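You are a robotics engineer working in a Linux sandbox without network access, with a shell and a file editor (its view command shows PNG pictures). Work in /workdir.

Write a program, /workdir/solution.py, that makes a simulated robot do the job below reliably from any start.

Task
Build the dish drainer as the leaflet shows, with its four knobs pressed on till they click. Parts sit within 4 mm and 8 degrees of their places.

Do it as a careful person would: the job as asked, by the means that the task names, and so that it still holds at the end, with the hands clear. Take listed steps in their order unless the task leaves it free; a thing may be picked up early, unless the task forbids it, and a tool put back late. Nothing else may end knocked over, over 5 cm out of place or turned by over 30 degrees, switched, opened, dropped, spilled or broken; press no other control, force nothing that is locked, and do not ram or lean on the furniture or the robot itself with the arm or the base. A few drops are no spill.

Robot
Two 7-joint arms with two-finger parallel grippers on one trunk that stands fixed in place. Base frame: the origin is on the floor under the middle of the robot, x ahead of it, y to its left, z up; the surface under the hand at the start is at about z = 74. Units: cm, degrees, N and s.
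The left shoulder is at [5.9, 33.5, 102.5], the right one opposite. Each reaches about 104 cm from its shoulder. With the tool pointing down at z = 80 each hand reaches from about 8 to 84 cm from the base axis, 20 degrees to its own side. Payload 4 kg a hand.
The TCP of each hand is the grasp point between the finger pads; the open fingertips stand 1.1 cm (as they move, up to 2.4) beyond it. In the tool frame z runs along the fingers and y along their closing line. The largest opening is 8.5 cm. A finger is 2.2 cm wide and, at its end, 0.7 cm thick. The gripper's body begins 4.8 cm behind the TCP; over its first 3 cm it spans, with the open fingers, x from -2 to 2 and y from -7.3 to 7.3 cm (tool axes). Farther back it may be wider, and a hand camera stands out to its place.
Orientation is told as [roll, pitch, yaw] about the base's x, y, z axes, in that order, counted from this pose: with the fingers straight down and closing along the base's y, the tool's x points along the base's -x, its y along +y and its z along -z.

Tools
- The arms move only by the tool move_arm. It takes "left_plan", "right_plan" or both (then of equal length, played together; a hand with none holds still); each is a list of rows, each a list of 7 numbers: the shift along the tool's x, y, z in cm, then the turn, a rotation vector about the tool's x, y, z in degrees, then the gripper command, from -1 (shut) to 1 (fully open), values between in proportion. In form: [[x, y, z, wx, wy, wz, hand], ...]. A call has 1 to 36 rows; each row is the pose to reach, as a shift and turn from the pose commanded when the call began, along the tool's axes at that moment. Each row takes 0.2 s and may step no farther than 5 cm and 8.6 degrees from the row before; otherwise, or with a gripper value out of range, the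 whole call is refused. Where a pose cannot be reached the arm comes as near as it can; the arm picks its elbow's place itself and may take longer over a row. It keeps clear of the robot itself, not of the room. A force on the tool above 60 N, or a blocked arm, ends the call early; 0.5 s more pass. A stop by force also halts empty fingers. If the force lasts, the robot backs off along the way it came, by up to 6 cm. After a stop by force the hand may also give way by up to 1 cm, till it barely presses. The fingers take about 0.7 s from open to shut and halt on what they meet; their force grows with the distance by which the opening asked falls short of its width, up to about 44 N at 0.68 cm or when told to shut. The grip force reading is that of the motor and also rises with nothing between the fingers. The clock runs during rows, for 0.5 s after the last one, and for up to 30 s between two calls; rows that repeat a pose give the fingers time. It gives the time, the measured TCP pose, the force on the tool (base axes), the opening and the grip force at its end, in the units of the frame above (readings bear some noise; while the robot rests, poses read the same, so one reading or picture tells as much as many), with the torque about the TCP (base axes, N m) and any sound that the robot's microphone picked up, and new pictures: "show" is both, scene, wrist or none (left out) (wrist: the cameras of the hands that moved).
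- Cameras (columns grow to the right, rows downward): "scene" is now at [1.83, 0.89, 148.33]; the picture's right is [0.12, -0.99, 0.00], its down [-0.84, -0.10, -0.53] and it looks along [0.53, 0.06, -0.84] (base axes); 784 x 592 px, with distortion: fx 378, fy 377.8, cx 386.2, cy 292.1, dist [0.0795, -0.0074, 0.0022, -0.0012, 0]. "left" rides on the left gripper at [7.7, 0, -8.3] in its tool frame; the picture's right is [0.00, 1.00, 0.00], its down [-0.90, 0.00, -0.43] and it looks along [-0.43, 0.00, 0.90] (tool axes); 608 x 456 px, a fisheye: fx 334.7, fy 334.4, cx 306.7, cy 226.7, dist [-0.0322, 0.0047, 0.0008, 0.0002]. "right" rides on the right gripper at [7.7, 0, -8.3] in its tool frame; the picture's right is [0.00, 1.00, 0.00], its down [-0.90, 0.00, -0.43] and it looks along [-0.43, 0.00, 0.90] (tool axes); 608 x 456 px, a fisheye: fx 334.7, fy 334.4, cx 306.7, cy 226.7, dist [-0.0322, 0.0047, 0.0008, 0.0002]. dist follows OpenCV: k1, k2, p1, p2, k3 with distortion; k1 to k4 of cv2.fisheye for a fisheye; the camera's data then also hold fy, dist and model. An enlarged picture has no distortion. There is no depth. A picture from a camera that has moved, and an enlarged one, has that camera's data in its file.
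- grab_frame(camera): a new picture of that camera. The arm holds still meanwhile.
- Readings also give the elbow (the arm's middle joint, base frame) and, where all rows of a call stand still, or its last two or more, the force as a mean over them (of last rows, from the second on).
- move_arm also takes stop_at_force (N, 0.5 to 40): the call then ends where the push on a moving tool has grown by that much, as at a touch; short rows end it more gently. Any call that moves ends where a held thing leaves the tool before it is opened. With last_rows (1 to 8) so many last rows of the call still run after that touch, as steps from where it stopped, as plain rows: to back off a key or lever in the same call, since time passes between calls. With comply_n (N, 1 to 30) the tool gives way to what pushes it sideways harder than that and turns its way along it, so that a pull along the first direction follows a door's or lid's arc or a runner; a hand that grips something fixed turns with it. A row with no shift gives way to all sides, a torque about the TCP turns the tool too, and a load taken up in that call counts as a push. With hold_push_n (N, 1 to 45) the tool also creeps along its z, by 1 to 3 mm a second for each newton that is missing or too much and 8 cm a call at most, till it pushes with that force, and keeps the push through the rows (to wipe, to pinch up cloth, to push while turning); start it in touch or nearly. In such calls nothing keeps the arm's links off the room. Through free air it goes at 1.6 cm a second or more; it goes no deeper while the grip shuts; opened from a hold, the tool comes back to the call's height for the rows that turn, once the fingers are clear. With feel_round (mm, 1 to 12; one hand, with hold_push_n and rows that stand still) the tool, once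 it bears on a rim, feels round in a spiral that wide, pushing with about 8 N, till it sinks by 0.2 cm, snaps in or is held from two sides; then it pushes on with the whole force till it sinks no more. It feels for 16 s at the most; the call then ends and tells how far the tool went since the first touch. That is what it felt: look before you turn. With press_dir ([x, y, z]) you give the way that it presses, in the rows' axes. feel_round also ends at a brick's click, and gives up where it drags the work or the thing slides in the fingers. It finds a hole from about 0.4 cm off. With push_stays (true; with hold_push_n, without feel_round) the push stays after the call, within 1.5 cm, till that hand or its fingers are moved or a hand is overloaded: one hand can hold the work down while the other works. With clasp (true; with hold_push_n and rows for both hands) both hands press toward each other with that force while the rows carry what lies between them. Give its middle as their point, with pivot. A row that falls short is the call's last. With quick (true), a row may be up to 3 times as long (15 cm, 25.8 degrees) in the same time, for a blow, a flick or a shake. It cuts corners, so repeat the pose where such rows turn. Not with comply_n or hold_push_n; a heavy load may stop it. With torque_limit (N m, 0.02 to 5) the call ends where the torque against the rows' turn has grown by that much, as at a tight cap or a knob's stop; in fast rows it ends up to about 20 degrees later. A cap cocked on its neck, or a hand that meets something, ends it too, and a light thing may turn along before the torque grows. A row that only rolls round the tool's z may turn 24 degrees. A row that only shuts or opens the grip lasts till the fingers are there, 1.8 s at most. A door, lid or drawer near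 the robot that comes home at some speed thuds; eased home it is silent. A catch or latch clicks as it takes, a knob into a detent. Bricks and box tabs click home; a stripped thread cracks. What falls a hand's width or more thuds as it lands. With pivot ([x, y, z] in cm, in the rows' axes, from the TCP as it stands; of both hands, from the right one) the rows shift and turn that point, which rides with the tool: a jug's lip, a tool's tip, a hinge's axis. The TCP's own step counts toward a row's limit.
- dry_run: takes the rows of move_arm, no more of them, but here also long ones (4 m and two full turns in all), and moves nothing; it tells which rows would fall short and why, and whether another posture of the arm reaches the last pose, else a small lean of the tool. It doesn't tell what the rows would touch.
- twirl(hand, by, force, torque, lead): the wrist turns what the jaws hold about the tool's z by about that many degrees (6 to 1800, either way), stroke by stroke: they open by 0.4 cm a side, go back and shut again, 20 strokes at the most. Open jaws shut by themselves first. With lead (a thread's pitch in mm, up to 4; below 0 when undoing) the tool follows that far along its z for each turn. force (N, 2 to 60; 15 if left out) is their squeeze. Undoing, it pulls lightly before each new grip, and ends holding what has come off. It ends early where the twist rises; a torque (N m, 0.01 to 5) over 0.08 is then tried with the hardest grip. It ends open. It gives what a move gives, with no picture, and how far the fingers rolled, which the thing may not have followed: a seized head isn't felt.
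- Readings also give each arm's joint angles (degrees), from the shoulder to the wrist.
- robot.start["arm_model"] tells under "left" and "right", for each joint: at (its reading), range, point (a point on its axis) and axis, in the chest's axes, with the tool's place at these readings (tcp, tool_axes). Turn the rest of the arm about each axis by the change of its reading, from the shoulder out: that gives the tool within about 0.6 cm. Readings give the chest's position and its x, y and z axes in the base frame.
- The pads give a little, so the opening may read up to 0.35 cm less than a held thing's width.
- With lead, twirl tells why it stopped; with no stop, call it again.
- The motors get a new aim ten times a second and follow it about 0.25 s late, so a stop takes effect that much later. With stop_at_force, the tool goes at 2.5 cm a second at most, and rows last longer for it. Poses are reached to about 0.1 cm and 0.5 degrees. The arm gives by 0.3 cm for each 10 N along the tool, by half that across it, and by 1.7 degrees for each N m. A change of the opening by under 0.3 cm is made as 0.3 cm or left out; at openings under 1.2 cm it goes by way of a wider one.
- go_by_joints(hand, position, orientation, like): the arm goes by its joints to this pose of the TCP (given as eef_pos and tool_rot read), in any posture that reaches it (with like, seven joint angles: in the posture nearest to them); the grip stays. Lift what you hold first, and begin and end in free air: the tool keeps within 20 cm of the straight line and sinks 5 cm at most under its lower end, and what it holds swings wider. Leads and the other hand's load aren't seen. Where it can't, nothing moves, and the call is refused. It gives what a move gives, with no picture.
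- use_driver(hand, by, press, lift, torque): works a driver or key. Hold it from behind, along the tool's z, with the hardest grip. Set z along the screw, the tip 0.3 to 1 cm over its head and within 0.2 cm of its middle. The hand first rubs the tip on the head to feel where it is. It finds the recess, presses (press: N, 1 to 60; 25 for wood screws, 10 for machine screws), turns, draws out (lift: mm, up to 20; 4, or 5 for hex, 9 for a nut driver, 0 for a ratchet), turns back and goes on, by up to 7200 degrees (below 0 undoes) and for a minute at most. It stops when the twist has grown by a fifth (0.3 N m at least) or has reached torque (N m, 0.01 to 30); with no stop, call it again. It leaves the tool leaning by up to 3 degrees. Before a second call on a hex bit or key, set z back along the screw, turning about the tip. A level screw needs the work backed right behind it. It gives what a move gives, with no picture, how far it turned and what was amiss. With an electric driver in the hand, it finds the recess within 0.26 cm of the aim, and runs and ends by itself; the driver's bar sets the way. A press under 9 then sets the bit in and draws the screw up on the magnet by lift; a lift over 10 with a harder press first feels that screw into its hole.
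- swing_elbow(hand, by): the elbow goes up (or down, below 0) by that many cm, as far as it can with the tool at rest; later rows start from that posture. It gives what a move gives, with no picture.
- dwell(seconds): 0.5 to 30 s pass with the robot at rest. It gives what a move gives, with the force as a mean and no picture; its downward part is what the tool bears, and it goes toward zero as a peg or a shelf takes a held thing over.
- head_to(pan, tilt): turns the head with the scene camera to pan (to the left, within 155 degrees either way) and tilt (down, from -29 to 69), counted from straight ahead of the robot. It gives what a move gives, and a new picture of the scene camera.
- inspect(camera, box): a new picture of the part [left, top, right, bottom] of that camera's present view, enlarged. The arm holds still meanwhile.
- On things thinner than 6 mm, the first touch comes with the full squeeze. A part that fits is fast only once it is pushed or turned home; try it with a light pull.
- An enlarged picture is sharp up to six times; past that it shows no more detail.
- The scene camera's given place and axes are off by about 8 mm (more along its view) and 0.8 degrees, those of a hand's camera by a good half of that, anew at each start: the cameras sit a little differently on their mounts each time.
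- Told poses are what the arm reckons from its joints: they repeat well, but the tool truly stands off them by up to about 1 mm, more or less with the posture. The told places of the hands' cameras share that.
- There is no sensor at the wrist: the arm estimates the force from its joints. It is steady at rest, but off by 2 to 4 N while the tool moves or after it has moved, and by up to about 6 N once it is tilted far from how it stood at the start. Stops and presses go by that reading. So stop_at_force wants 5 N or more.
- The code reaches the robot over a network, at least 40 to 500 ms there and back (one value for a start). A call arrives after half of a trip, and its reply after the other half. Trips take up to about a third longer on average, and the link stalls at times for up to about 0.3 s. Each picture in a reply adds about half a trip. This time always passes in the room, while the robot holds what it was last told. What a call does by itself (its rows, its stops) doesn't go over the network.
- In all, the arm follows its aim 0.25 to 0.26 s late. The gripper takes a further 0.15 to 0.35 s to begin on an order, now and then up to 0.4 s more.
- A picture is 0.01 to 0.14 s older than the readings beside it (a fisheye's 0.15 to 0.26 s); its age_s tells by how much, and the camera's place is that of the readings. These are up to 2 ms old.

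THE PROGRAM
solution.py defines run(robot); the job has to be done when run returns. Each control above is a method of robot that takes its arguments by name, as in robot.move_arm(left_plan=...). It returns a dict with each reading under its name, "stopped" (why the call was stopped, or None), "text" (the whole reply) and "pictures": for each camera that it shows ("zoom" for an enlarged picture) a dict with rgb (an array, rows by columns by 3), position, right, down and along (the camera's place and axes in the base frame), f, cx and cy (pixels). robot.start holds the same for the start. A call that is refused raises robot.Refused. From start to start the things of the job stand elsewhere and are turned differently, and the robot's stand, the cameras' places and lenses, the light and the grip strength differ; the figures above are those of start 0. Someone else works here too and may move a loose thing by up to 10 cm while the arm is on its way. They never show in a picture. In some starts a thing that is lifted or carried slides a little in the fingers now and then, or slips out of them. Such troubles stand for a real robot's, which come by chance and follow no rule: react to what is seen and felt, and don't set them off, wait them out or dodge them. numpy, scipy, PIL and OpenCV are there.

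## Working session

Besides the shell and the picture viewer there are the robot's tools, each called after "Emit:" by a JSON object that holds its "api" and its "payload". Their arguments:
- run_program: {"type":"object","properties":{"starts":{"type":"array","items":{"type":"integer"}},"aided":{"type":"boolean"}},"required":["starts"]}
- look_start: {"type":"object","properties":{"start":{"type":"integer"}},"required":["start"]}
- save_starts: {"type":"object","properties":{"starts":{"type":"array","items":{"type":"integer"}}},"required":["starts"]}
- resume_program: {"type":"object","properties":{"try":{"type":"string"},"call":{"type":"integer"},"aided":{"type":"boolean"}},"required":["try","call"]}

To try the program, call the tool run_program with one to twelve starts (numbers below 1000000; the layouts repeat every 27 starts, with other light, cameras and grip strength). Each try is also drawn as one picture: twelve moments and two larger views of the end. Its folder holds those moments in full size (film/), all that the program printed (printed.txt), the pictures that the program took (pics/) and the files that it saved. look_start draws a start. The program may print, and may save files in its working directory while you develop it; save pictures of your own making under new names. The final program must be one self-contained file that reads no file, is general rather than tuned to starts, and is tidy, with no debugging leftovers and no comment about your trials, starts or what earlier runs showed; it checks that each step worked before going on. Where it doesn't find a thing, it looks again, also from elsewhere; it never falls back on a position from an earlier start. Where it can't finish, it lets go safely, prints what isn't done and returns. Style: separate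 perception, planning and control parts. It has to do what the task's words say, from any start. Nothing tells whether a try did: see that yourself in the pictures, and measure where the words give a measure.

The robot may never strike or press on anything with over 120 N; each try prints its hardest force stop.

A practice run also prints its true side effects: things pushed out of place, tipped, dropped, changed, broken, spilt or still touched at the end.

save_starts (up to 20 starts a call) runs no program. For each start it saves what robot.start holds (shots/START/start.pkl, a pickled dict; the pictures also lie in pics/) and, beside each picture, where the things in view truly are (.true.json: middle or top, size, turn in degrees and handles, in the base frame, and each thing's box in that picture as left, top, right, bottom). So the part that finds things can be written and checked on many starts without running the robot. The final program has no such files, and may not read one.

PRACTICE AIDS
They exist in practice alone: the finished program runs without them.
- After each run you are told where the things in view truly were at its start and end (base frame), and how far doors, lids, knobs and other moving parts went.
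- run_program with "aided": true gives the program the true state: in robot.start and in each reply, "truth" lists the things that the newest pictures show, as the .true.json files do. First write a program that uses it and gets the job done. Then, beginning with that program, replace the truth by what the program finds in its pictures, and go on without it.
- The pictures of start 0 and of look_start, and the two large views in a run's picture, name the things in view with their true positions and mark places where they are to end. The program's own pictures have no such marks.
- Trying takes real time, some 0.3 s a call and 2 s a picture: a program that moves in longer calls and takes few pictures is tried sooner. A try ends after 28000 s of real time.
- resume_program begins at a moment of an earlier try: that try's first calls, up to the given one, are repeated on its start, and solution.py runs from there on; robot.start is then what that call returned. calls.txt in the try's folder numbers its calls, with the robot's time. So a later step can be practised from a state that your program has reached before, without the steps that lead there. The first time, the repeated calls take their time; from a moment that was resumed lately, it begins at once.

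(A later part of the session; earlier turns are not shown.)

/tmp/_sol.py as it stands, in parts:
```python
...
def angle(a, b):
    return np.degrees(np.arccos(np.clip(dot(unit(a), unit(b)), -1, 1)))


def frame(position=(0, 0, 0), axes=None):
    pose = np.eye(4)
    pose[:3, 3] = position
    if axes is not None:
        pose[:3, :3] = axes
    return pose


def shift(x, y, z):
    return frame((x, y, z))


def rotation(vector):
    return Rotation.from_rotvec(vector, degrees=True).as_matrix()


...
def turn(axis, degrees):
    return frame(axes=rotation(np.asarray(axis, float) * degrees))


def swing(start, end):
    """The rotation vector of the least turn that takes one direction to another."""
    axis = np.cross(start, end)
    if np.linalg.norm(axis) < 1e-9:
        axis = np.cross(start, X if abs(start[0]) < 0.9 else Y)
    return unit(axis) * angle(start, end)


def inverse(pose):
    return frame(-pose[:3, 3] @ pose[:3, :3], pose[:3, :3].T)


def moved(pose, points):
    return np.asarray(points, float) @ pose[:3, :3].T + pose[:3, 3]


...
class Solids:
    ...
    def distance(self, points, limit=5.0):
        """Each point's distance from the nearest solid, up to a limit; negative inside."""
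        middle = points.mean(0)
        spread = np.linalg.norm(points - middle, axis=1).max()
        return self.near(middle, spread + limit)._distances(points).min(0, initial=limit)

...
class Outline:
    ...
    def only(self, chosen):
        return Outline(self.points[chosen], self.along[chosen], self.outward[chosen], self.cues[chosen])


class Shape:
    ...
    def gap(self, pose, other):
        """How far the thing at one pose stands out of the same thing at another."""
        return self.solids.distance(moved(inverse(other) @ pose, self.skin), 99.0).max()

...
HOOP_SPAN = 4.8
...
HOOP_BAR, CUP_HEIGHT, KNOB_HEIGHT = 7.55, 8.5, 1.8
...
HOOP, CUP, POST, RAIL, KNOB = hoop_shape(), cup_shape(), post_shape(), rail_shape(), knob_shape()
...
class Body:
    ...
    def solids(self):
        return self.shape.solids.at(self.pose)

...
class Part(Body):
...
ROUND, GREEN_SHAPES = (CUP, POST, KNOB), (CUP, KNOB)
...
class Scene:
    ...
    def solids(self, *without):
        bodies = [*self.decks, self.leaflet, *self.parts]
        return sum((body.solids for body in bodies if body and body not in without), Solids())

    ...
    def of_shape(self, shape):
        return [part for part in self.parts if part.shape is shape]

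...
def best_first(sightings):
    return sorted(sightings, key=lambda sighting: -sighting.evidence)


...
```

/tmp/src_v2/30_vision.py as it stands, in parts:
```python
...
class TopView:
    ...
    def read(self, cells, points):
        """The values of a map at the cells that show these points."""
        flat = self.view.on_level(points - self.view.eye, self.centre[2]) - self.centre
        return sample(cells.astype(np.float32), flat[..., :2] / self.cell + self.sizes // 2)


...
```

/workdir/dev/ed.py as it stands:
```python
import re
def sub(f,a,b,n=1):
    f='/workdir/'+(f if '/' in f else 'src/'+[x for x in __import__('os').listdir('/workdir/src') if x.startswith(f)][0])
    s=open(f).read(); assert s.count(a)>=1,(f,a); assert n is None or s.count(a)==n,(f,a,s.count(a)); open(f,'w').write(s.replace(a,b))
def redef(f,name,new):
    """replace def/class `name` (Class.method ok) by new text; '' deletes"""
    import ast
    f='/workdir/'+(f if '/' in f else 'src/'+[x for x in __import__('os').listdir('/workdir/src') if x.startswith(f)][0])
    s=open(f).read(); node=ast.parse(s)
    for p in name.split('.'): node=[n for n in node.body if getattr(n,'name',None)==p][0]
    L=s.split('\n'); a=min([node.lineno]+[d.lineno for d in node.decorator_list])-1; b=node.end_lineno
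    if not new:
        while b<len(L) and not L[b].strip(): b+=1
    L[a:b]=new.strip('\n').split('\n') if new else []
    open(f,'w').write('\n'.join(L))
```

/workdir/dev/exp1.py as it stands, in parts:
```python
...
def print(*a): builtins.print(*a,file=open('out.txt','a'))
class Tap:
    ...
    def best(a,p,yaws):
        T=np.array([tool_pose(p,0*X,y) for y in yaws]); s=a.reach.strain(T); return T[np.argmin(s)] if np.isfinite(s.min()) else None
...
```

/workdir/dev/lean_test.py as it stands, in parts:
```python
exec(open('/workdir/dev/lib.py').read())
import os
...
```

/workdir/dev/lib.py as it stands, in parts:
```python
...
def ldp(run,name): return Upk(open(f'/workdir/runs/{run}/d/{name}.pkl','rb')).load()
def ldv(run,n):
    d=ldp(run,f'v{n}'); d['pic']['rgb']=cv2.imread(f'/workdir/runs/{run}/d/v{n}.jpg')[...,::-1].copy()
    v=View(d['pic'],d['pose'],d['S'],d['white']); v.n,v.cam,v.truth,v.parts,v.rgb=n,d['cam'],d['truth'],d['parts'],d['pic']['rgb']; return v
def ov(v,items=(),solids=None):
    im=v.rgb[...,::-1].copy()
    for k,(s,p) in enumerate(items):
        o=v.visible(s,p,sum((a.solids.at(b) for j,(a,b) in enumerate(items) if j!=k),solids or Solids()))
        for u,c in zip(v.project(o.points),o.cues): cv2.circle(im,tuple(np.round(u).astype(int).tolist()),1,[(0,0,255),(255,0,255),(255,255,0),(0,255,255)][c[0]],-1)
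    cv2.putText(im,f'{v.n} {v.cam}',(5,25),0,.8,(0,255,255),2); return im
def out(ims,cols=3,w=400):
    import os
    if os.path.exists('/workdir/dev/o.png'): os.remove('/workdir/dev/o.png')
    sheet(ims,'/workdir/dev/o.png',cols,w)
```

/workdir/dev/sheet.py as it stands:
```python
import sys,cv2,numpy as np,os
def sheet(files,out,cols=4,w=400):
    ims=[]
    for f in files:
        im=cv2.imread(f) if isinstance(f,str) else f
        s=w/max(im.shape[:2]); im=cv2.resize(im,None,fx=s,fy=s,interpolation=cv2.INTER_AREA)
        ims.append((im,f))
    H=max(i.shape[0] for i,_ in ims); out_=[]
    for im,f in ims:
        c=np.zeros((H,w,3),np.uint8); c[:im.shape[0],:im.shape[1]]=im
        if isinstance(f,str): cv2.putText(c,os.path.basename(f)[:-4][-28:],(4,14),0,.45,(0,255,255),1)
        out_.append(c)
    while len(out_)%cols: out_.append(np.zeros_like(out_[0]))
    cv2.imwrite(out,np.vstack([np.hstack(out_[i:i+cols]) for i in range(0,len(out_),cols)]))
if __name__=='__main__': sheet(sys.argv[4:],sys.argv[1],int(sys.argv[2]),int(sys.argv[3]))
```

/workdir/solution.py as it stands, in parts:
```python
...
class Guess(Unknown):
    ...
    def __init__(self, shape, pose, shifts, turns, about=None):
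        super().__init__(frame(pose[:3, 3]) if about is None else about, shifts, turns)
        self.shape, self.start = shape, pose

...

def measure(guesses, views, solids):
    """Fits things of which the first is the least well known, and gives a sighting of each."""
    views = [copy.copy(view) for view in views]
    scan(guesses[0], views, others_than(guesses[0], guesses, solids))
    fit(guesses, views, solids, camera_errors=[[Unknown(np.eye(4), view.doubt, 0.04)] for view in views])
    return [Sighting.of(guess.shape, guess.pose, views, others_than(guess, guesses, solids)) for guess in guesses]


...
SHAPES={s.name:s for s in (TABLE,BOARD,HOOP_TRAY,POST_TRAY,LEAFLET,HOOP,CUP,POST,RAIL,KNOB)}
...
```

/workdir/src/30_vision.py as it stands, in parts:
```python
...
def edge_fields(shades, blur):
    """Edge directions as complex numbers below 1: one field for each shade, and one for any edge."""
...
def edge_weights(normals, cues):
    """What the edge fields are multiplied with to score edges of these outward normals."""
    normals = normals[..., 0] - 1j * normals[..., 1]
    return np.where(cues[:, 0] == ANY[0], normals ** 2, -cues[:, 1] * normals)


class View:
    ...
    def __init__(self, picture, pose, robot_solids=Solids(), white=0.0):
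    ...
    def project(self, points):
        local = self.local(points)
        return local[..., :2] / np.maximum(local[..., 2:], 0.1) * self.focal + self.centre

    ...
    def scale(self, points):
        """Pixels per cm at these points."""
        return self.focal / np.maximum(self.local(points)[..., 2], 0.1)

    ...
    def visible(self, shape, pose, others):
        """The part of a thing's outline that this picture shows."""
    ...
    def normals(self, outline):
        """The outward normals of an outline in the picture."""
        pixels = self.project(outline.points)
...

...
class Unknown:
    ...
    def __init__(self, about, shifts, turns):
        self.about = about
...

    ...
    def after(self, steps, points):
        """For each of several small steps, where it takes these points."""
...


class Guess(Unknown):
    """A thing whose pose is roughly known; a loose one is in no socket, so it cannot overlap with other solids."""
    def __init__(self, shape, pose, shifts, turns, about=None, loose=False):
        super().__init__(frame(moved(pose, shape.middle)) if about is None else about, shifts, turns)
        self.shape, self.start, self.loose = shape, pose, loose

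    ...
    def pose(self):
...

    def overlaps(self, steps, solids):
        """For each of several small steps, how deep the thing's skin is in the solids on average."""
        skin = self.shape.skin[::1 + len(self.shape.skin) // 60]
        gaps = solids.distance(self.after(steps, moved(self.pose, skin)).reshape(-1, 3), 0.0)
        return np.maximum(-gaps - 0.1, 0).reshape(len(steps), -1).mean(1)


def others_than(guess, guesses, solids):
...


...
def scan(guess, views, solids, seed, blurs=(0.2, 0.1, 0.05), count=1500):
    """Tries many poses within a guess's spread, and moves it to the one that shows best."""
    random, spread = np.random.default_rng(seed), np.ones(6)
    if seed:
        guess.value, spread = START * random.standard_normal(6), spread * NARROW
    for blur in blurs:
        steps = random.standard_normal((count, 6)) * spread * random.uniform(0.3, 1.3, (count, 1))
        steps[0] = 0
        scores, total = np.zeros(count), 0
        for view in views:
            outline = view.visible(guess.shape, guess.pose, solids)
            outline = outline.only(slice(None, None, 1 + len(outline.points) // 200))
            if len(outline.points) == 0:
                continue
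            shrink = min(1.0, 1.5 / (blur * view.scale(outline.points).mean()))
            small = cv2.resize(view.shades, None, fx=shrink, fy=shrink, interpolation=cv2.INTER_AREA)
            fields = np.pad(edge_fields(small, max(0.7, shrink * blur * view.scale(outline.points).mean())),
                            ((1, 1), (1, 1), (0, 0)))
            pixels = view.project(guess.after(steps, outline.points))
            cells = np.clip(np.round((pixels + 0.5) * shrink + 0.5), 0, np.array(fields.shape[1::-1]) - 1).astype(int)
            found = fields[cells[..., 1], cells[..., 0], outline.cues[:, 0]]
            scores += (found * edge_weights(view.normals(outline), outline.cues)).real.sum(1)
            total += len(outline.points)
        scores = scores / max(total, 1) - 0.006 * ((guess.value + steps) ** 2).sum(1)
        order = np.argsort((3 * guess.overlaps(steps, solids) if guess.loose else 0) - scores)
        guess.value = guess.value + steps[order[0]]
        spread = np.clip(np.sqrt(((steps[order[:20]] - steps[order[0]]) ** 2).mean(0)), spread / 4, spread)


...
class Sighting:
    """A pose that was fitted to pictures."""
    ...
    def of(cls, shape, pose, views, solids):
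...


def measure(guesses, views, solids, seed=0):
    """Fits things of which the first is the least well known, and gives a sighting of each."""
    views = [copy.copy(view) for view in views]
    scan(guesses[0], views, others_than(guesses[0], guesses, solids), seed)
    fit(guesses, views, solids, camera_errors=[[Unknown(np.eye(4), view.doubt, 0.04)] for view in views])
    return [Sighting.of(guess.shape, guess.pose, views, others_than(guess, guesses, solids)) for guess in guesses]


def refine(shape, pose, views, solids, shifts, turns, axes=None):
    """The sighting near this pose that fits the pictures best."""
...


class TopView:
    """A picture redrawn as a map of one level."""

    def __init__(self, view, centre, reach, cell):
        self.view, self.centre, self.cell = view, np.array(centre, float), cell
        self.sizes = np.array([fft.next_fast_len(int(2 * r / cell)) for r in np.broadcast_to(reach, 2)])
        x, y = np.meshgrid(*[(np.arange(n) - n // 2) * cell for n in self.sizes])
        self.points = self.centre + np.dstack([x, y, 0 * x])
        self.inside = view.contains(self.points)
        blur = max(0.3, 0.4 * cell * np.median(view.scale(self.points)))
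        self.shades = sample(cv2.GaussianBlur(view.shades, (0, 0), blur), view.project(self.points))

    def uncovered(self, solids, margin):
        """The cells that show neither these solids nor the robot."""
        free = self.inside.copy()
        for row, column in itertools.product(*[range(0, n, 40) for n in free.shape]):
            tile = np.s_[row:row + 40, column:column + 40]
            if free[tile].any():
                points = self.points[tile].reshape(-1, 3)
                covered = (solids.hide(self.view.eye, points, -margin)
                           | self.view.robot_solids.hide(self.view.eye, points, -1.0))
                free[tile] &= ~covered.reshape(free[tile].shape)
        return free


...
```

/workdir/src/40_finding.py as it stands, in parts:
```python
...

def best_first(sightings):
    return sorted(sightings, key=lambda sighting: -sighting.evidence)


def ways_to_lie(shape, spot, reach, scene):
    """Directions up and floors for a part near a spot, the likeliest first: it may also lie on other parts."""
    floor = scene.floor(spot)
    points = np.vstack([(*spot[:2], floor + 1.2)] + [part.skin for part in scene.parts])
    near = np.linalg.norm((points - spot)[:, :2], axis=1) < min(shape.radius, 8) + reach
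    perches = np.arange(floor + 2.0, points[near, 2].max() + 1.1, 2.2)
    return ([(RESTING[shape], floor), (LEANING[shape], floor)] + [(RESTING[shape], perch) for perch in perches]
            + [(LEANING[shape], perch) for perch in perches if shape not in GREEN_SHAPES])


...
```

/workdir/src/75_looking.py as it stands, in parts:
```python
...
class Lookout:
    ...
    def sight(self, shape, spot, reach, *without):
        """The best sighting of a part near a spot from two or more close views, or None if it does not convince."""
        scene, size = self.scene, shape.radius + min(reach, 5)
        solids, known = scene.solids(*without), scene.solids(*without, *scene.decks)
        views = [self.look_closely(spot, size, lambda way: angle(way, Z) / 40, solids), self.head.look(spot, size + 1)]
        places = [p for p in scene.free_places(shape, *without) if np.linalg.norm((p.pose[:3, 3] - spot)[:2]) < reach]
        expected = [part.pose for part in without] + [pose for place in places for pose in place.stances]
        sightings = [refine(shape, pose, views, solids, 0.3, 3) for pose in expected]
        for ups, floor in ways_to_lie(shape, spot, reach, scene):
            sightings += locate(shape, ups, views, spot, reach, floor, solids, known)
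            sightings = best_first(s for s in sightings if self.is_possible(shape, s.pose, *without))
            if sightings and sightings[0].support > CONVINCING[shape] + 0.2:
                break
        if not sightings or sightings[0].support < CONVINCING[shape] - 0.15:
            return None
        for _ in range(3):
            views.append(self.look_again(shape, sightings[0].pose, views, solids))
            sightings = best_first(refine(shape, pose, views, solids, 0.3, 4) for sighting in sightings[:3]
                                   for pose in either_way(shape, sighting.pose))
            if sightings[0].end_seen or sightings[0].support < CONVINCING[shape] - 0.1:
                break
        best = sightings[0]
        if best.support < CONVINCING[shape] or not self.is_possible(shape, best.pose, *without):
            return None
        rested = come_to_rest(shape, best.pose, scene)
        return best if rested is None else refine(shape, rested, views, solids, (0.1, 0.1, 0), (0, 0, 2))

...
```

```bash
cd /workdir; cat > /tmp/e.py <<'P'
exec(open('/workdir/dev/ed.py').read())
sub('30','super().__init__(frame(moved(pose, shape.middle)) if about','super().__init__(frame(pose[:3, 3]) if about')
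sub('30','''    if seed:
        guess.value, spread = START * random.standard_normal(6), spread * NARROW
''','')
P
python /tmp/e.py; cat > /tmp/t.py <<'P'
exec(open('/workdir/dev/lib.py').read())
run='020_start130'; V=[ldv(run,n) for n in (119,120,123)]
sc=ldp(run,'s123').scene; h=sc.parts[-1]; S=sc.solids(h); print([t for t in V[0].truth if 'hoop' in t['name'] and t['tilt']>2])
def rep(s): 
    g=Guess(HOOP,s.pose,1,1); print(moved(s.pose,HOOP.middle),s.pose[2,:3],round(s.support,2),round(s.evidence),'overlap',g.overlaps(np.zeros((1,6)),S).round(3),S.distance(moved(s.pose,HOOP.skin)).min().round(2))
rep(Sighting.of(HOOP,h.pose,V,S))
R=[]
for roll in (-10,-5,0,5,10):
    piv=h.pose@frame(HOOP.middle); p=piv@turn(X,17)@turn(Z,roll)@inverse(piv)@h.pose; p=frame(np.array([42.4,8.5,76.6])-moved(p,HOOP.middle))@p
    s=refine(HOOP,p,V,S,.08,2); rep(s); R.append(s)
b=max(R,key=lambda s:s.evidence)
for k in range(4): rep(measure([Guess(HOOP,h.pose,.5,10,frame(h.middle),loose=True)],V,S,k)[0])
out([ov(v,[(HOOP,b.pose)],S) for v in V],3,520)
P
python /tmp/t.py
```

```text
[{'name': 'plate hoop', 'centre': [42.4, 8.5, 76.6], 'size': [1.0, 10.8, 8.1], 'yaw': 1.0, 'tilt': 100, 'foot_top_z': [74.9, 78.3]}]
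[42.959  8.544 75.632] [0.088 0.989 0.123] 0.7 152 overlap [0.01] -0.47
[42.366  8.537 76.593] [-0.094  0.981 -0.171] 0.58 114 overlap [0.014] -0.36
[42.426  8.513 76.618] [ 0.029  0.977 -0.213] 0.61 135 overlap [0.] -0.11
[42.477  8.455 76.529] [ 0.083  0.98  -0.181] 0.72 188 overlap [0.] 0.05
[42.467  8.51  76.552] [ 0.125  0.977 -0.172] 0.65 153 overlap [0.] -0.06
[42.403  8.462 76.575] [ 0.222  0.959 -0.177] 0.59 121 overlap [0.] -0.35
[42.917  8.509 75.513] [0.117 0.991 0.062] 0.68 147 overlap [0.001] -0.54
[42.993  8.55  75.753] [0.156 0.984 0.087] 0.7 158 overlap [0.] -0.59
[42.978  8.549 75.905] [0.085 0.996 0.034] 0.68 155 overlap [0.] -0.46
[42.913  8.537 75.664] [0.137 0.99  0.028] 0.7 156 overlap [0.] -0.58
```

View /workdir/dev/o.png

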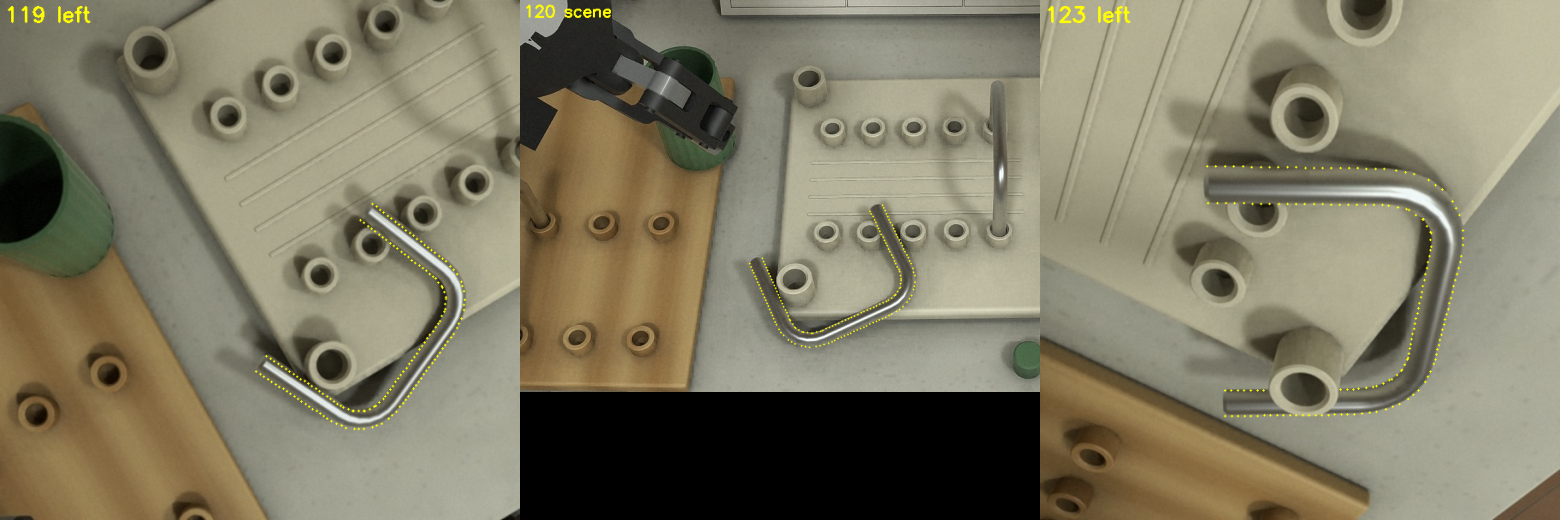

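```bash
cd /workdir; cat > dev/sight_cases.py <<'P'
# collects the sightings of loose parts after falls: views, scene and result
exec(open('/workdir/dev/lib.py').read())
import os
NAMES={'hoop':'plate hoop','cup':'cutlery cup','post':'corner post','rail':'side rail','knob':'post knob'}
def cases(pat='0[12][0-9]'):
    for f in sorted(glob.glob(f'/workdir/runs/{pat}_*/out.txt')):
        run=f.split('/')[3]
        if run[:3]<'018': continue
        ss=sorted(int(re.findall(r's(\d+)\.pkl',x)[0]) for x in glob.glob(f'/workdir/runs/{run}/d/s*.pkl'))
        for l in open(f):
            m=re.match(r' *(\d+) +\d+ +sight (\w+) \[(.*)\]',l)
            if m: a,name,spot=int(m[1]),m[2],np.array(m[3].split(),float)
            m=re.match(r' *(\d+) +\d+ +sight = S\(\[(.*?)\]',l)
            if m:
                b=int(m[1]); later=[k for k in ss if k>=b]
                if not later: continue
                sc=ldp(run,f's{later[0]}').scene; o=np.array(m[2].split(),float)
                P=[p for p in sc.parts if p.shape.name==name and np.allclose(p.pose[:3,3],o,atol=.02) and not p.place]
                ns=[n for n in range(a+1,b+1) if os.path.exists(f'/workdir/runs/{run}/d/v{n}.pkl')]
                if P: yield run,ns,sc,P[0]
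def err(shape,p,V):
    m=moved(p,shape.middle); T=[t for v in V for t in v.truth if t['name']==NAMES[shape.name]]
    if not T: return 9,99
    t=min(T,key=lambda t:np.linalg.norm(m-t['centre'])); a=angle(p[:3,2],Z)
    return np.linalg.norm(m-t['centre']),min(abs(a-t['tilt']),abs(180-a-t['tilt']) if shape is RAIL else 999)
P
cat > /tmp/t.py <<'P'
exec(open('/workdir/dev/sight_cases.py').read())
def ovl(self,steps,solids):
    skin = self.shape.skin[::1 + len(self.shape.skin) // 60]
    gaps = solids.distance(self.after(steps, moved(self.pose, skin)).reshape(-1, 3), 0.0)
    return np.maximum(-gaps - 0.1, 0).reshape(len(steps), -1).max(1)/6
Guess.overlaps=ovl
for run,ns,sc,h in cases():
    if h.shape is not HOOP: continue
    V=[ldv(run,n) for n in ns]; S=sc.solids(h); s0=Sighting.of(HOOP,h.pose,V,S)
    f=lambda s:'e%.1f/%2.0f ev%4.0f'%(*err(HOOP,s.pose,V),s.evidence)
    line=f'{run[:3]}/{run[9:]:3} {ns[0]:4} {f(s0)}'
    for loose in (False,True):
        R=[measure([Guess(HOOP,h.pose,(.25,.25,1.),(12,12,2.5),frame(h.middle,rotation(swing(Z,V[k%len(V)].eye-h.middle))),loose=loose)],V,S,k)[0] for k in range(9)]
        line+=' | '+f(max(R,key=lambda s:s.evidence))+' ok %d'%sum(np.less(err(HOOP,s.pose,V),(.35,4)).all() for s in R)
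    print(line,flush=True)
P
OMP_NUM_THREADS=1 python /tmp/t.py
```

```text
Traceback (most recent call last):
  File "/tmp/t.py", line 7, in <module>
    for run,ns,sc,h in cases():
                       ~~~~~^^
  File "<string>", line 12, in cases
ValueError: could not convert string to float: '78.46]'
```

```bash
cd /workdir; sed -i "s/sight (\\\\w+) \\\\\[(\.\*)\\\\\]'/sight (\\\\w+) \\\\[(.*?)\\\\]'/" dev/sight_cases.py; grep -n "sight (" dev/sight_cases.py; OMP_NUM_THREADS=1 python /tmp/t.py
```

```text
11:            m=re.match(r' *(\d+) +\d+ +sight (\w+) \[(.*?)\]',l)
018/67   174 e0.4/ 1 ev 109 | e0.4/ 1 ev 210 ok 3 | e0.4/ 1 ev 211 ok 2
019/12   167 e0.4/ 0 ev 114 | e0.1/ 0 ev 160 ok 4 | e0.5/ 0 ev 166 ok 0
019/3    131 e0.1/ 0 ev 237 | e0.1/ 0 ev 246 ok 9 | e0.1/ 0 ev 246 ok 9
020/115  736 e0.2/ 0 ev 128 | e0.1/ 0 ev 127 ok 9 | e0.1/ 0 ev 128 ok 6
020/115  881 e12.2/94 ev  14 | e12.1/96 ev  15 ok 0 | e12.1/94 ev  11 ok 0
020/119  182 e0.1/ 0 ev 173 | e0.2/ 0 ev 173 ok 9 | e0.2/ 0 ev 173 ok 9
020/122  100 e0.1/ 0 ev 146 | e0.2/ 0 ev 155 ok 9 | e0.2/ 0 ev 155 ok 9
020/124   98 e0.2/ 0 ev  99 | e0.3/ 0 ev 167 ok 8 | e0.3/ 0 ev 167 ok 8
020/125  144 e0.1/ 0 ev 193 | e0.0/ 1 ev 220 ok 9 | e0.0/ 1 ev 220 ok 9
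020/125  416 e0.1/ 1 ev 114 | e0.2/ 0 ev 149 ok 9 | e0.1/ 1 ev 140 ok 9
020/125  423 e0.1/ 0 ev  88 | e0.1/ 1 ev 116 ok 9 | e0.1/ 0 ev 124 ok 8
020/130  119 e1.1/17 ev 152 | e1.0/ 8 ev 166 ok 0 | e0.6/11 ev 174 ok 0
020/130  210 e1.1/ 0 ev  51 | e1.0/ 2 ev  87 ok 0 | e0.2/ 0 ev 189 ok 1
020/132  318 e0.2/ 0 ev  87 | e0.2/ 0 ev  88 ok 7 | e0.1/ 0 ev  68 ok 5
020/132  420 e0.4/ 1 ev  71 | e0.2/ 1 ev 106 ok 9 | e0.2/ 1 ev 106 ok 7
020/132  847 e0.7/ 2 ev  -1 | e0.8/ 2 ev  69 ok 0 | e0.8/ 2 ev  70 ok 0
020/132  902 e13.9/56 ev  62 | e13.6/53 ev  67 ok 0 | e13.9/59 ev  67 ok 0
020/132  969 e12.2/11 ev 117 | e12.3/11 ev 125 ok 0 | e12.2/ 9 ev 113 ok 0
020/132  997 e11.3/173 ev  65 | e11.4/173 ev  67 ok 0 | e11.4/173 ev  64 ok 0
```

```bash
cd /workdir; cat > /tmp/e.py <<'P'
exec(open('/workdir/dev/ed.py').read())
sub('30','''how deep the thing's skin is in the solids on average."""''','''how deep the thing reaches into the solids."""''')
sub('30','.reshape(len(steps), -1).mean(1)','.reshape(len(steps), -1).max(1)')
sub('30','(3 * guess.overlaps','(0.5 * guess.overlaps')
sub('30','''class TopView:''','''def rivals(shape, pose, views, solids, loose=False, count=12):
    """Sightings from wide searches round a pose, which shadows and reflections may have led astray; the best first."""
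    middle, turns = moved(pose, shape.middle), min(11, 65 / shape.radius)
    guesses = [Guess(shape, pose, (0.35, 0.35, 0.9), turns, frame(middle, rotation(swing(Z, view.eye - middle))), loose)
               for view in itertools.islice(itertools.cycle(views), count)]
    return best_first(measure([guess], views, solids, seed)[0] for seed, guess in enumerate(guesses))


class TopView:''')
redef('40','best_first','')
sub('30','''def measure(guesses''','''def best_first(sightings):
    return sorted(sightings, key=lambda sighting: -sighting.evidence)


def measure(guesses''')
P
python /tmp/e.py; cat > /tmp/t.py <<'P'
exec(open('/workdir/dev/sight_cases.py').read())
for run,ns,sc,h in cases():
    if h.shape in GREEN_SHAPES: continue
    V=[ldv(run,n) for n in ns]; S=sc.solids(h); s0=refine(h.shape,h.pose,V,S,.02,.1)
    f=lambda s:'e%.1f/%2.0f ev%4.0f'%(*err(h.shape,s.pose,V),s.evidence)
    if err(h.shape,h.pose,V)[0]>5: continue
    R=rivals(h.shape,h.pose,V,S,True)
    print(f'{run[:3]}/{run[9:]:3} {ns[0]:4} {h.shape.name} {f(s0)} | {f(R[0])}',flush=True)
P
cat > /tmp/t2.py <<'P'
exec(open('/workdir/dev/sight_cases.py').read())
# false alarms of the wide search: confirms with a support under 0.62
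k=0
for f in sorted(glob.glob('/workdir/runs/0[12][0-9]_*/out.txt')):
    run=f.split('/')[3]
    if run[:3]<'018': continue
    L=open(f).read().split('\n')
    ns=sorted(int(re.findall(r'v(\d+)\.pkl',x)[0]) for x in glob.glob(f'/workdir/runs/{run}/d/v*.pkl'))
    ss=sorted(int(re.findall(r's(\d+)\.pkl',x)[0]) for x in glob.glob(f'/workdir/runs/{run}/d/s*.pkl'))
    for l in L:
        m=re.match(r' *(\d+) +\d+ +confirm = True (\w+) \[(.*?)\].* sup ([\d.]+) seen',l)
        if not m or float(m[4])>=.62: continue
        n=int(m[1]); cams=[ldp(run,f'v{j}')['cam'] if j in ns else None for j in (n-2,n-1,n)]
        if cams==['left','right','scene']: use=(n-2,n-1,n)
        elif cams[2]=='scene' and cams[1] in('left','right'): use=(n-1,n)
        else: continue
        V=[ldv(run,j) for j in use]; sc=ldp(run,f's{max(j for j in ss if j<n)}').scene; sc.parts=[Part(s,p) for s,p in V[-1].parts]
        h=min(sc.of_shape(SHAPES[m[2]]),key=lambda p:np.linalg.norm(p.middle-np.array(m[3].split(),float))); S=sc.solids(h)
        s0=refine(h.shape,h.pose,V,S,.15,1); r=rivals(h.shape,h.pose,V,S)[0]; k+=1
        if r.support>max(.62,s0.support+.1): print(run[:3],run[9:],n,len(V),m[2],'e%.1f/%.0f'%err(h.shape,s0.pose,V),round(s0.support,2),round(s0.evidence),'-> e%.1f/%.0f'%err(h.shape,r.pose,V),round(r.support,2),round(r.evidence),flush=True)
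print(k)
P
export OMP_NUM_THREADS=1; python /tmp/t2.py > /tmp/t2.out 2>&1 & python /tmp/t.py; wait; cat /tmp/t2.out
```

```text
018/67   174 hoop e0.4/ 1 ev 210 | e0.4/ 1 ev 210
018/68   412 rail e0.1/ 1 ev 228 | e0.1/ 3 ev 261
019/12   167 hoop e0.4/ 0 ev 125 | e0.4/ 0 ev 165
019/3    131 hoop e0.1/ 0 ev 243 | e0.1/ 0 ev 246
019/4    441 rail e0.1/ 1 ev 206 | e0.1/ 2 ev 204
019/45   452 rail e0.1/ 0 ev 236 | e0.1/ 0 ev 236
019/5    361 post e0.1/ 0 ev 136 | e0.1/ 1 ev 155
019/5    461 post e0.0/ 0 ev 152 | e0.1/ 0 ev 156
019/5    522 rail e0.1/ 1 ev 196 | e0.1/ 0 ev 214
020/108  335 post e0.1/ 0 ev 198 | e0.0/ 0 ev 200
020/108  478 rail e0.1/ 0 ev 227 | e0.1/ 3 ev 249
020/114  396 post e0.2/ 1 ev 109 | e0.1/ 0 ev 114
020/115  736 hoop e0.2/ 0 ev 126 | e0.1/ 0 ev 128
020/119  182 hoop e0.1/ 0 ev 172 | e0.2/ 0 ev 173
020/119  432 post e0.0/ 0 ev 175 | e0.1/ 0 ev 178
020/122  100 hoop e0.1/ 0 ev 153 | e0.2/ 0 ev 156
020/124   98 hoop e0.2/ 0 ev 162 | e0.3/ 0 ev 169
020/124  464 rail e0.1/ 0 ev 257 | e0.1/ 0 ev 273
020/124  527 rail e0.1/ 1 ev 257 | e0.1/ 3 ev 263
020/125  144 hoop e0.1/ 0 ev 219 | e0.0/ 0 ev 219
020/125  416 hoop e0.1/ 1 ev 147 | e0.1/ 1 ev 135
020/125  423 hoop e0.1/ 0 ev 128 | e0.1/ 0 ev 128
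020/130  119 hoop e1.1/17 ev 156 | e0.7/13 ev 170
020/130  210 hoop e1.1/ 0 ev  79 | e0.2/ 0 ev 187
020/130  612 post e0.2/ 0 ev 140 | e0.1/ 0 ev 139
020/130  776 rail e0.3/ 0 ev 170 | e0.3/ 1 ev 176
020/131  505 rail e0.1/ 1 ev 279 | e0.1/ 1 ev 281
020/132  318 hoop e0.2/ 0 ev  85 | e0.9/ 0 ev  41
020/132  420 hoop e0.4/ 1 ev  73 | e0.3/ 1 ev 106
020/132  847 hoop e0.7/ 2 ev  62 | e0.8/ 2 ev  73
018 25 721 3 post e0.2/1 0.37 1 -> e1.1/21 0.62 41
018 8 477 2 knob e36.5/0 0.56 10 -> e36.4/5 0.71 16
018 9 571 2 knob e0.1/0 0.54 8 -> e0.7/7 0.69 15
019 20 726 3 hoop e0.6/6 0.46 31 -> e0.1/1 0.68 90
019 45 702 2 knob e0.1/3 0.57 19 -> e0.0/0 0.7 30
019 5 794 3 hoop e0.7/7 0.49 28 -> e0.2/0 0.73 69
020 115 225 3 hoop e0.4/8 0.5 56 -> e0.0/1 0.68 110
020 115 225 3 hoop e0.6/7 0.45 31 -> e0.1/0 0.72 133
020 115 656 3 hoop e0.5/8 0.47 33 -> e0.1/0 0.75 91
020 115 656 3 hoop e0.5/7 0.41 16 -> e0.2/0 0.73 117
020 115 733 3 hoop e0.5/7 0.48 34 -> e0.1/0 0.72 112
020 115 823 2 hoop e0.6/8 0.27 -20 -> e0.2/0 0.76 106
020 115 860 3 hoop e0.5/7 0.52 60 -> e0.0/1 0.63 100
020 122 737 2 knob e0.1/0 0.5 7 -> e0.3/2 0.64 13
020 122 1006 3 hoop e0.1/1 0.56 57 -> e0.2/0 0.68 85
020 130 134 2 hoop e1.1/17 0.61 30 -> e0.6/5 0.71 44
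020 130 221 2 hoop e0.7/0 0.57 61 -> e0.6/0 0.7 93
020 130 329 3 hoop e0.4/6 0.5 59 -> e0.1/0 0.66 110
020 130 413 3 hoop e0.4/8 0.48 46 -> e0.1/0 0.7 113
020 130 761 3 hoop e0.6/8 0.41 12 -> e0.2/0 0.74 85
83
```

```bash
cd /workdir; cat > /tmp/e.py <<'P'
exec(open('/workdir/dev/ed.py').read())
redef('30','scan','''def rate(guess, steps, views, solids, blur):
    """How well the blurred pictures bear out a guess after each of several small steps."""
    scores, total = np.zeros(len(steps)), 0
    for view in views:
        outline = view.visible(guess.shape, guess.pose, solids)
        outline = outline.only(slice(None, None, 1 + len(outline.points) // 200))
        if len(outline.points) == 0:
            continue
        width = blur * view.scale(outline.points).mean()
        shrink = min(1.0, 1.5 / width)
        small = cv2.resize(view.shades, None, fx=shrink, fy=shrink, interpolation=cv2.INTER_AREA)
        fields = np.pad(edge_fields(small, max(0.7, shrink * width)), ((1, 1), (1, 1), (0, 0)))
        pixels = view.project(guess.after(steps, outline.points))
        cells = np.clip(np.round((pixels + 0.5) * shrink + 0.5), 0, np.array(fields.shape[1::-1]) - 1).astype(int)
        found = fields[cells[..., 1], cells[..., 0], outline.cues[:, 0]]
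        scores += (found * edge_weights(view.normals(outline), outline.cues)).real.sum(1)
        total += len(outline.points)
    scores = scores / max(total, 1) - 0.006 * ((guess.value + steps) ** 2).sum(1)
    return scores - 0.5 * guess.overlaps(steps, solids) if guess.loose else scores


def scan(guess, views, solids, blurs=(0.2, 0.1, 0.05), count=1500):
    """Tries many poses within a guess's spread, and moves it to the one that shows best."""
    random, spread = np.random.default_rng(0), np.ones(6)
    for blur in blurs:
        steps = random.standard_normal((count, 6)) * spread * random.uniform(0.3, 1.3, (count, 1))
        steps[0] = 0
        order = np.argsort(-rate(guess, steps, views, solids, blur))
        guess.value = guess.value + steps[order[0]]
        spread = np.clip(np.sqrt(((steps[order[:20]] - steps[order[0]]) ** 2).mean(0)), spread / 4, spread)
''')
sub('30','def measure(guesses, views, solids, seed=0):','def measure(guesses, views, solids):')
sub('30','others_than(guesses[0], guesses, solids), seed)','others_than(guesses[0], guesses, solids))')
redef('30','rivals','''def rivals(shape, pose, views, solids, loose=False, count=12):
    """Sightings from a wide search round a pose that shadows and reflections may have led astray, the best first."""
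    guess, poses = Guess(shape, pose, SH, 10, frame(moved(pose, shape.middle)), loose), []
    steps = np.random.default_rng(0).standard_normal((NB, 2500, 6))
    scores = np.concatenate([rate(guess, some, views, solids, BL) for some in steps])
    for guess.value in steps.reshape(-1, 6)[np.argsort(-scores)[:500]]:
        if len(poses) < count and all(shape.gap(guess.pose, other) > GP for other in poses):
            poses.append(guess.pose)
    return best_first(measure([Guess(shape, pose, 0.2, 2.5, frame(moved(pose, shape.middle)), loose)], views, solids)[0]
                      for pose in poses)
''')
P
python /tmp/e.py; cat > /tmp/t.py <<'P'
exec(open('/workdir/dev/sight_cases.py').read())
def scene(run,n,V):
    ss=[int(re.findall(r's(\d+)\.pkl',f)[0]) for f in glob.glob(f'/workdir/runs/{run}/d/s*.pkl')]
    sc=ldp(run,f's{max(k for k in ss if k<n)}').scene; sc.parts=[Part(s,p) for s,p in V[0].parts]; return sc
C=[]
for ns,m in (((139,140,141),(51.25,.2,82)),((146,147),(51.24,-.1,79.6)),((169,170,171),(51.24,-.1,79.6)),((327,328,329),(51.24,-.1,79.6))):
    V=[ldv('020_start130',n) for n in ns]; sc=scene('020_start130',ns[0],V); h=min(sc.of_shape(HOOP),key=lambda p:np.linalg.norm(p.middle-m)); C.append((V,h.pose,sc.solids(h),False))
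for run,ns,sc,h in cases('020'):
    if run[9:]=='130' and h.shape is HOOP: C.append(([ldv(run,n) for n in ns],h.pose,sc.solids(h),True))
for SH,NB,BL,GP in eval(sys.argv[1]):
    line=f'{SH} {NB} {BL} {GP}'; t0=time.time()
    for V,p,S,lo in C:
        R=rivals(HOOP,p,V,S,lo); line+=' | e%.1f/%2.0f %.2f'%(*err(HOOP,R[0].pose,V),R[0].support)+' %d'%sum(np.less(err(HOOP,s.pose,V),(.35,4)).all() for s in R)
    print(line,round((time.time()-t0)/len(C)),flush=True)
P
export OMP_NUM_THREADS=1; python /tmp/t.py "[(.55,8,.25,.6),(.55,8,.25,1.),(.55,8,.4,.8)]" > /tmp/a.out 2>&1 & python /tmp/t.py "[(.55,24,.2,.6),(.55,24,.2,1.),(.55,24,.3,.8)]"; wait; cat /tmp/a.out
```

```text
0.55 24 0.2 0.6 | e0.2/ 0 0.69 3 | e1.0/ 5 0.59 0 | e2.1/12 0.51 0 | e0.4/ 4 0.64 0 | e1.0/ 8 0.72 0 | e0.2/ 0 0.81 5 9
0.55 24 0.2 1.0 | e0.2/ 0 0.69 1 | e1.0/ 5 0.59 0 | e1.2/ 2 0.50 0 | e0.4/ 4 0.64 0 | e1.0/ 8 0.72 0 | e0.2/ 0 0.81 4 10
0.55 24 0.3 0.8 | e0.2/ 0 0.69 2 | e1.0/ 5 0.59 0 | e2.1/12 0.51 0 | e0.4/ 3 0.64 0 | e0.7/19 0.69 0 | e0.2/ 0 0.81 4 9
0.55 8 0.25 0.6 | e0.3/ 0 0.69 4 | e1.1/ 5 0.55 0 | e2.1/12 0.51 0 | e0.8/ 2 0.57 0 | e0.6/ 9 0.70 0 | e0.1/ 0 0.81 7 7
0.55 8 0.25 1.0 | e0.3/ 0 0.70 2 | e0.7/ 2 0.54 0 | e1.3/ 0 0.52 0 | e0.8/ 2 0.57 0 | e0.6/ 9 0.70 0 | e0.2/ 0 0.81 3 6
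0.55 8 0.4 0.8 | e0.3/ 0 0.69 2 | e0.8/ 5 0.49 0 | e2.1/ 4 0.50 0 | e0.5/ 3 0.55 0 | e0.7/11 0.68 0 | e0.2/ 0 0.81 3 7
```

```bash
cd /workdir; cat > /tmp/e.py <<'P'
exec(open('/workdir/dev/ed.py').read())
redef('30','rivals','')
sub('40','''def ways_to_lie(''','''def swung_hoops(pose, views, solids, loose=False):
    """Sightings of a hoop swung about its bar or a leg, as shadows and reflections lead a fit astray; the best first."""
    hinges = [(shift(0, 0, HOOP_BAR), X), (shift(HOOP_SPAN, 0, 3), Z), (shift(-HOOP_SPAN, 0, 3), Z)]
    guesses = [Guess(HOOP, pose @ hinge @ turn(axis, swung) @ inverse(hinge), SH, TU + SW * axis, pose @ hinge, loose)
               for hinge, axis in hinges for swung in ST]
    return best_first(measure([guess], views, solids)[0] for guess in guesses)


def ways_to_lie(''')
P
python /tmp/e.py; sed -i 's/for SH,NB,BL,GP in/for SH,TU,SW,ST in/; s/{SH} {NB} {BL} {GP}/{SH} {TU} {SW} {ST}/; s/rivals(HOOP,p/swung_hoops(p/' /tmp/t.py
export OMP_NUM_THREADS=1; python /tmp/t.py "[(.25,2,4,(-14,0,14)),(.3,2,2,(-18,-9,0,9,18))]" > /tmp/a.out 2>&1 & python /tmp/t.py "[(.2,1.5,3,(-16,-8,8,16)),(.4,2,3,(-18,-9,0,9,18))]"; wait; cat /tmp/a.out
```

```text
0.2 1.5 3 (-16, -8, 8, 16) | e0.2/ 0 0.70 2 | e0.1/ 0 0.69 2 | e0.3/ 0 0.63 2 | e0.1/ 0 0.63 2 | e0.6/ 6 0.68 0 | e1.1/ 1 0.54 0 6
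0.4 2 3 (-18, -9, 0, 9, 18) | e0.2/ 0 0.70 2 | e0.1/ 0 0.69 2 | e0.4/ 0 0.65 0 | e0.1/ 0 0.63 2 | e0.6/13 0.69 0 | e0.2/ 0 0.81 7 8
0.25 2 4 (-14, 0, 14) | e0.2/ 0 0.69 1 | e0.1/ 0 0.68 2 | e0.3/ 0 0.64 1 | e0.1/ 2 0.63 1 | e0.7/15 0.72 0 | e0.3/ 6 0.68 0 5
0.3 2 2 (-18, -9, 0, 9, 18) | e0.2/ 0 0.70 2 | e0.1/ 0 0.69 2 | e0.4/ 0 0.65 0 | e0.1/ 1 0.64 1 | e0.7/ 7 0.69 0 | e0.2/ 0 0.81 2 8
```

```bash
cd /workdir; cat > /tmp/e.py <<'P'
exec(open('/workdir/dev/ed.py').read())
sub('40','SH, TU + SW * axis','0.3, 2 + 2 * axis')
sub('40','for swung in ST','for swung in (-18, -9, 0, 9, 18)')
P
python /tmp/e.py; cat > /tmp/t.py <<'P'
exec(open('/workdir/dev/sight_cases.py').read())
for run,ns,sc,h in cases():
    if h.shape is not HOOP: continue
    V=[ldv(run,n) for n in ns]; S=sc.solids(h); s0=refine(h.shape,h.pose,V,S,.02,.1)
    f=lambda s:'e%.1f/%2.0f ev%4.0f'%(*err(h.shape,s.pose,V),s.evidence)
    if err(h.shape,h.pose,V)[0]>5: continue
    R=swung_hoops(h.pose,V,S,sys.argv[1]=='1')[0]; R2=swung_hoops(R.pose,V,S,sys.argv[1]=='1')[0] if HOOP.gap(R.pose,h.pose)>.5 else R
    print(f'{run[:3]}/{run[9:]:3} {ns[0]:4} {f(s0)} | {f(R)} | {f(R2)}',flush=True)
P
export OMP_NUM_THREADS=1; python /tmp/t.py 0 > /tmp/a.out 2>&1 & python /tmp/t.py 1 > /tmp/b.out; wait; paste /tmp/a.out <(cut -d'|' -f2- /tmp/b.out)
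```

```text
018/67   174 e0.4/ 1 ev 210 | e0.4/ 1 ev 209 | e0.4/ 1 ev 209	 e0.4/ 1 ev 209 | e0.4/ 1 ev 209
019/12   167 e0.4/ 0 ev 125 | e0.3/ 0 ev 158 | e0.3/ 0 ev 158	 e0.4/ 1 ev 175 | e0.5/ 1 ev 170
019/3    131 e0.1/ 0 ev 243 | e0.1/ 0 ev 246 | e0.1/ 0 ev 246	 e0.1/ 0 ev 246 | e0.1/ 0 ev 246
020/115  736 e0.2/ 0 ev 126 | e0.1/ 0 ev 127 | e0.1/ 0 ev 127	 e0.1/ 0 ev 127 | e0.1/ 0 ev 127
020/119  182 e0.1/ 0 ev 172 | e0.2/ 0 ev 173 | e0.2/ 0 ev 173	 e0.2/ 0 ev 173 | e0.2/ 0 ev 173
020/122  100 e0.1/ 0 ev 153 | e0.2/ 0 ev 156 | e0.2/ 0 ev 156	 e0.2/ 0 ev 156 | e0.2/ 0 ev 156
020/124   98 e0.2/ 0 ev 162 | e0.3/ 0 ev 167 | e0.3/ 0 ev 167	 e0.3/ 0 ev 166 | e0.3/ 0 ev 166
020/125  144 e0.1/ 0 ev 219 | e0.0/ 0 ev 219 | e0.0/ 0 ev 219	 e0.0/ 0 ev 219 | e0.0/ 0 ev 219
020/125  416 e0.1/ 1 ev 147 | e0.2/ 0 ev 148 | e0.2/ 0 ev 148	 e0.1/ 1 ev 132 | e0.1/ 1 ev 132
020/125  423 e0.1/ 0 ev 128 | e0.1/ 0 ev 126 | e0.1/ 0 ev 126	 e0.1/ 1 ev 119 | e0.1/ 1 ev 119
020/130  119 e1.1/17 ev 156 | e0.7/ 6 ev 168 | e0.8/ 5 ev 174	 e0.7/ 7 ev 166 | e0.5/ 0 ev 181
020/130  210 e1.1/ 0 ev  79 | e0.2/ 0 ev 189 | e0.2/ 0 ev 188	 e0.2/ 0 ev 189 | e0.2/ 0 ev 188
020/132  318 e0.2/ 0 ev  85 | e0.2/ 0 ev  87 | e0.2/ 0 ev  87	 e0.2/ 0 ev  84 | e0.2/ 0 ev  84
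020/132  420 e0.4/ 1 ev  73 | e0.3/ 1 ev 107 | e0.3/ 1 ev 107	 e0.3/ 1 ev 107 | e0.3/ 1 ev 107
020/132  847 e0.7/ 2 ev  62 | e1.0/ 2 ev  19 | e1.9/ 4 ev   2	 e1.0/ 2 ev  20 | e1.5/ 3 ev   2
```

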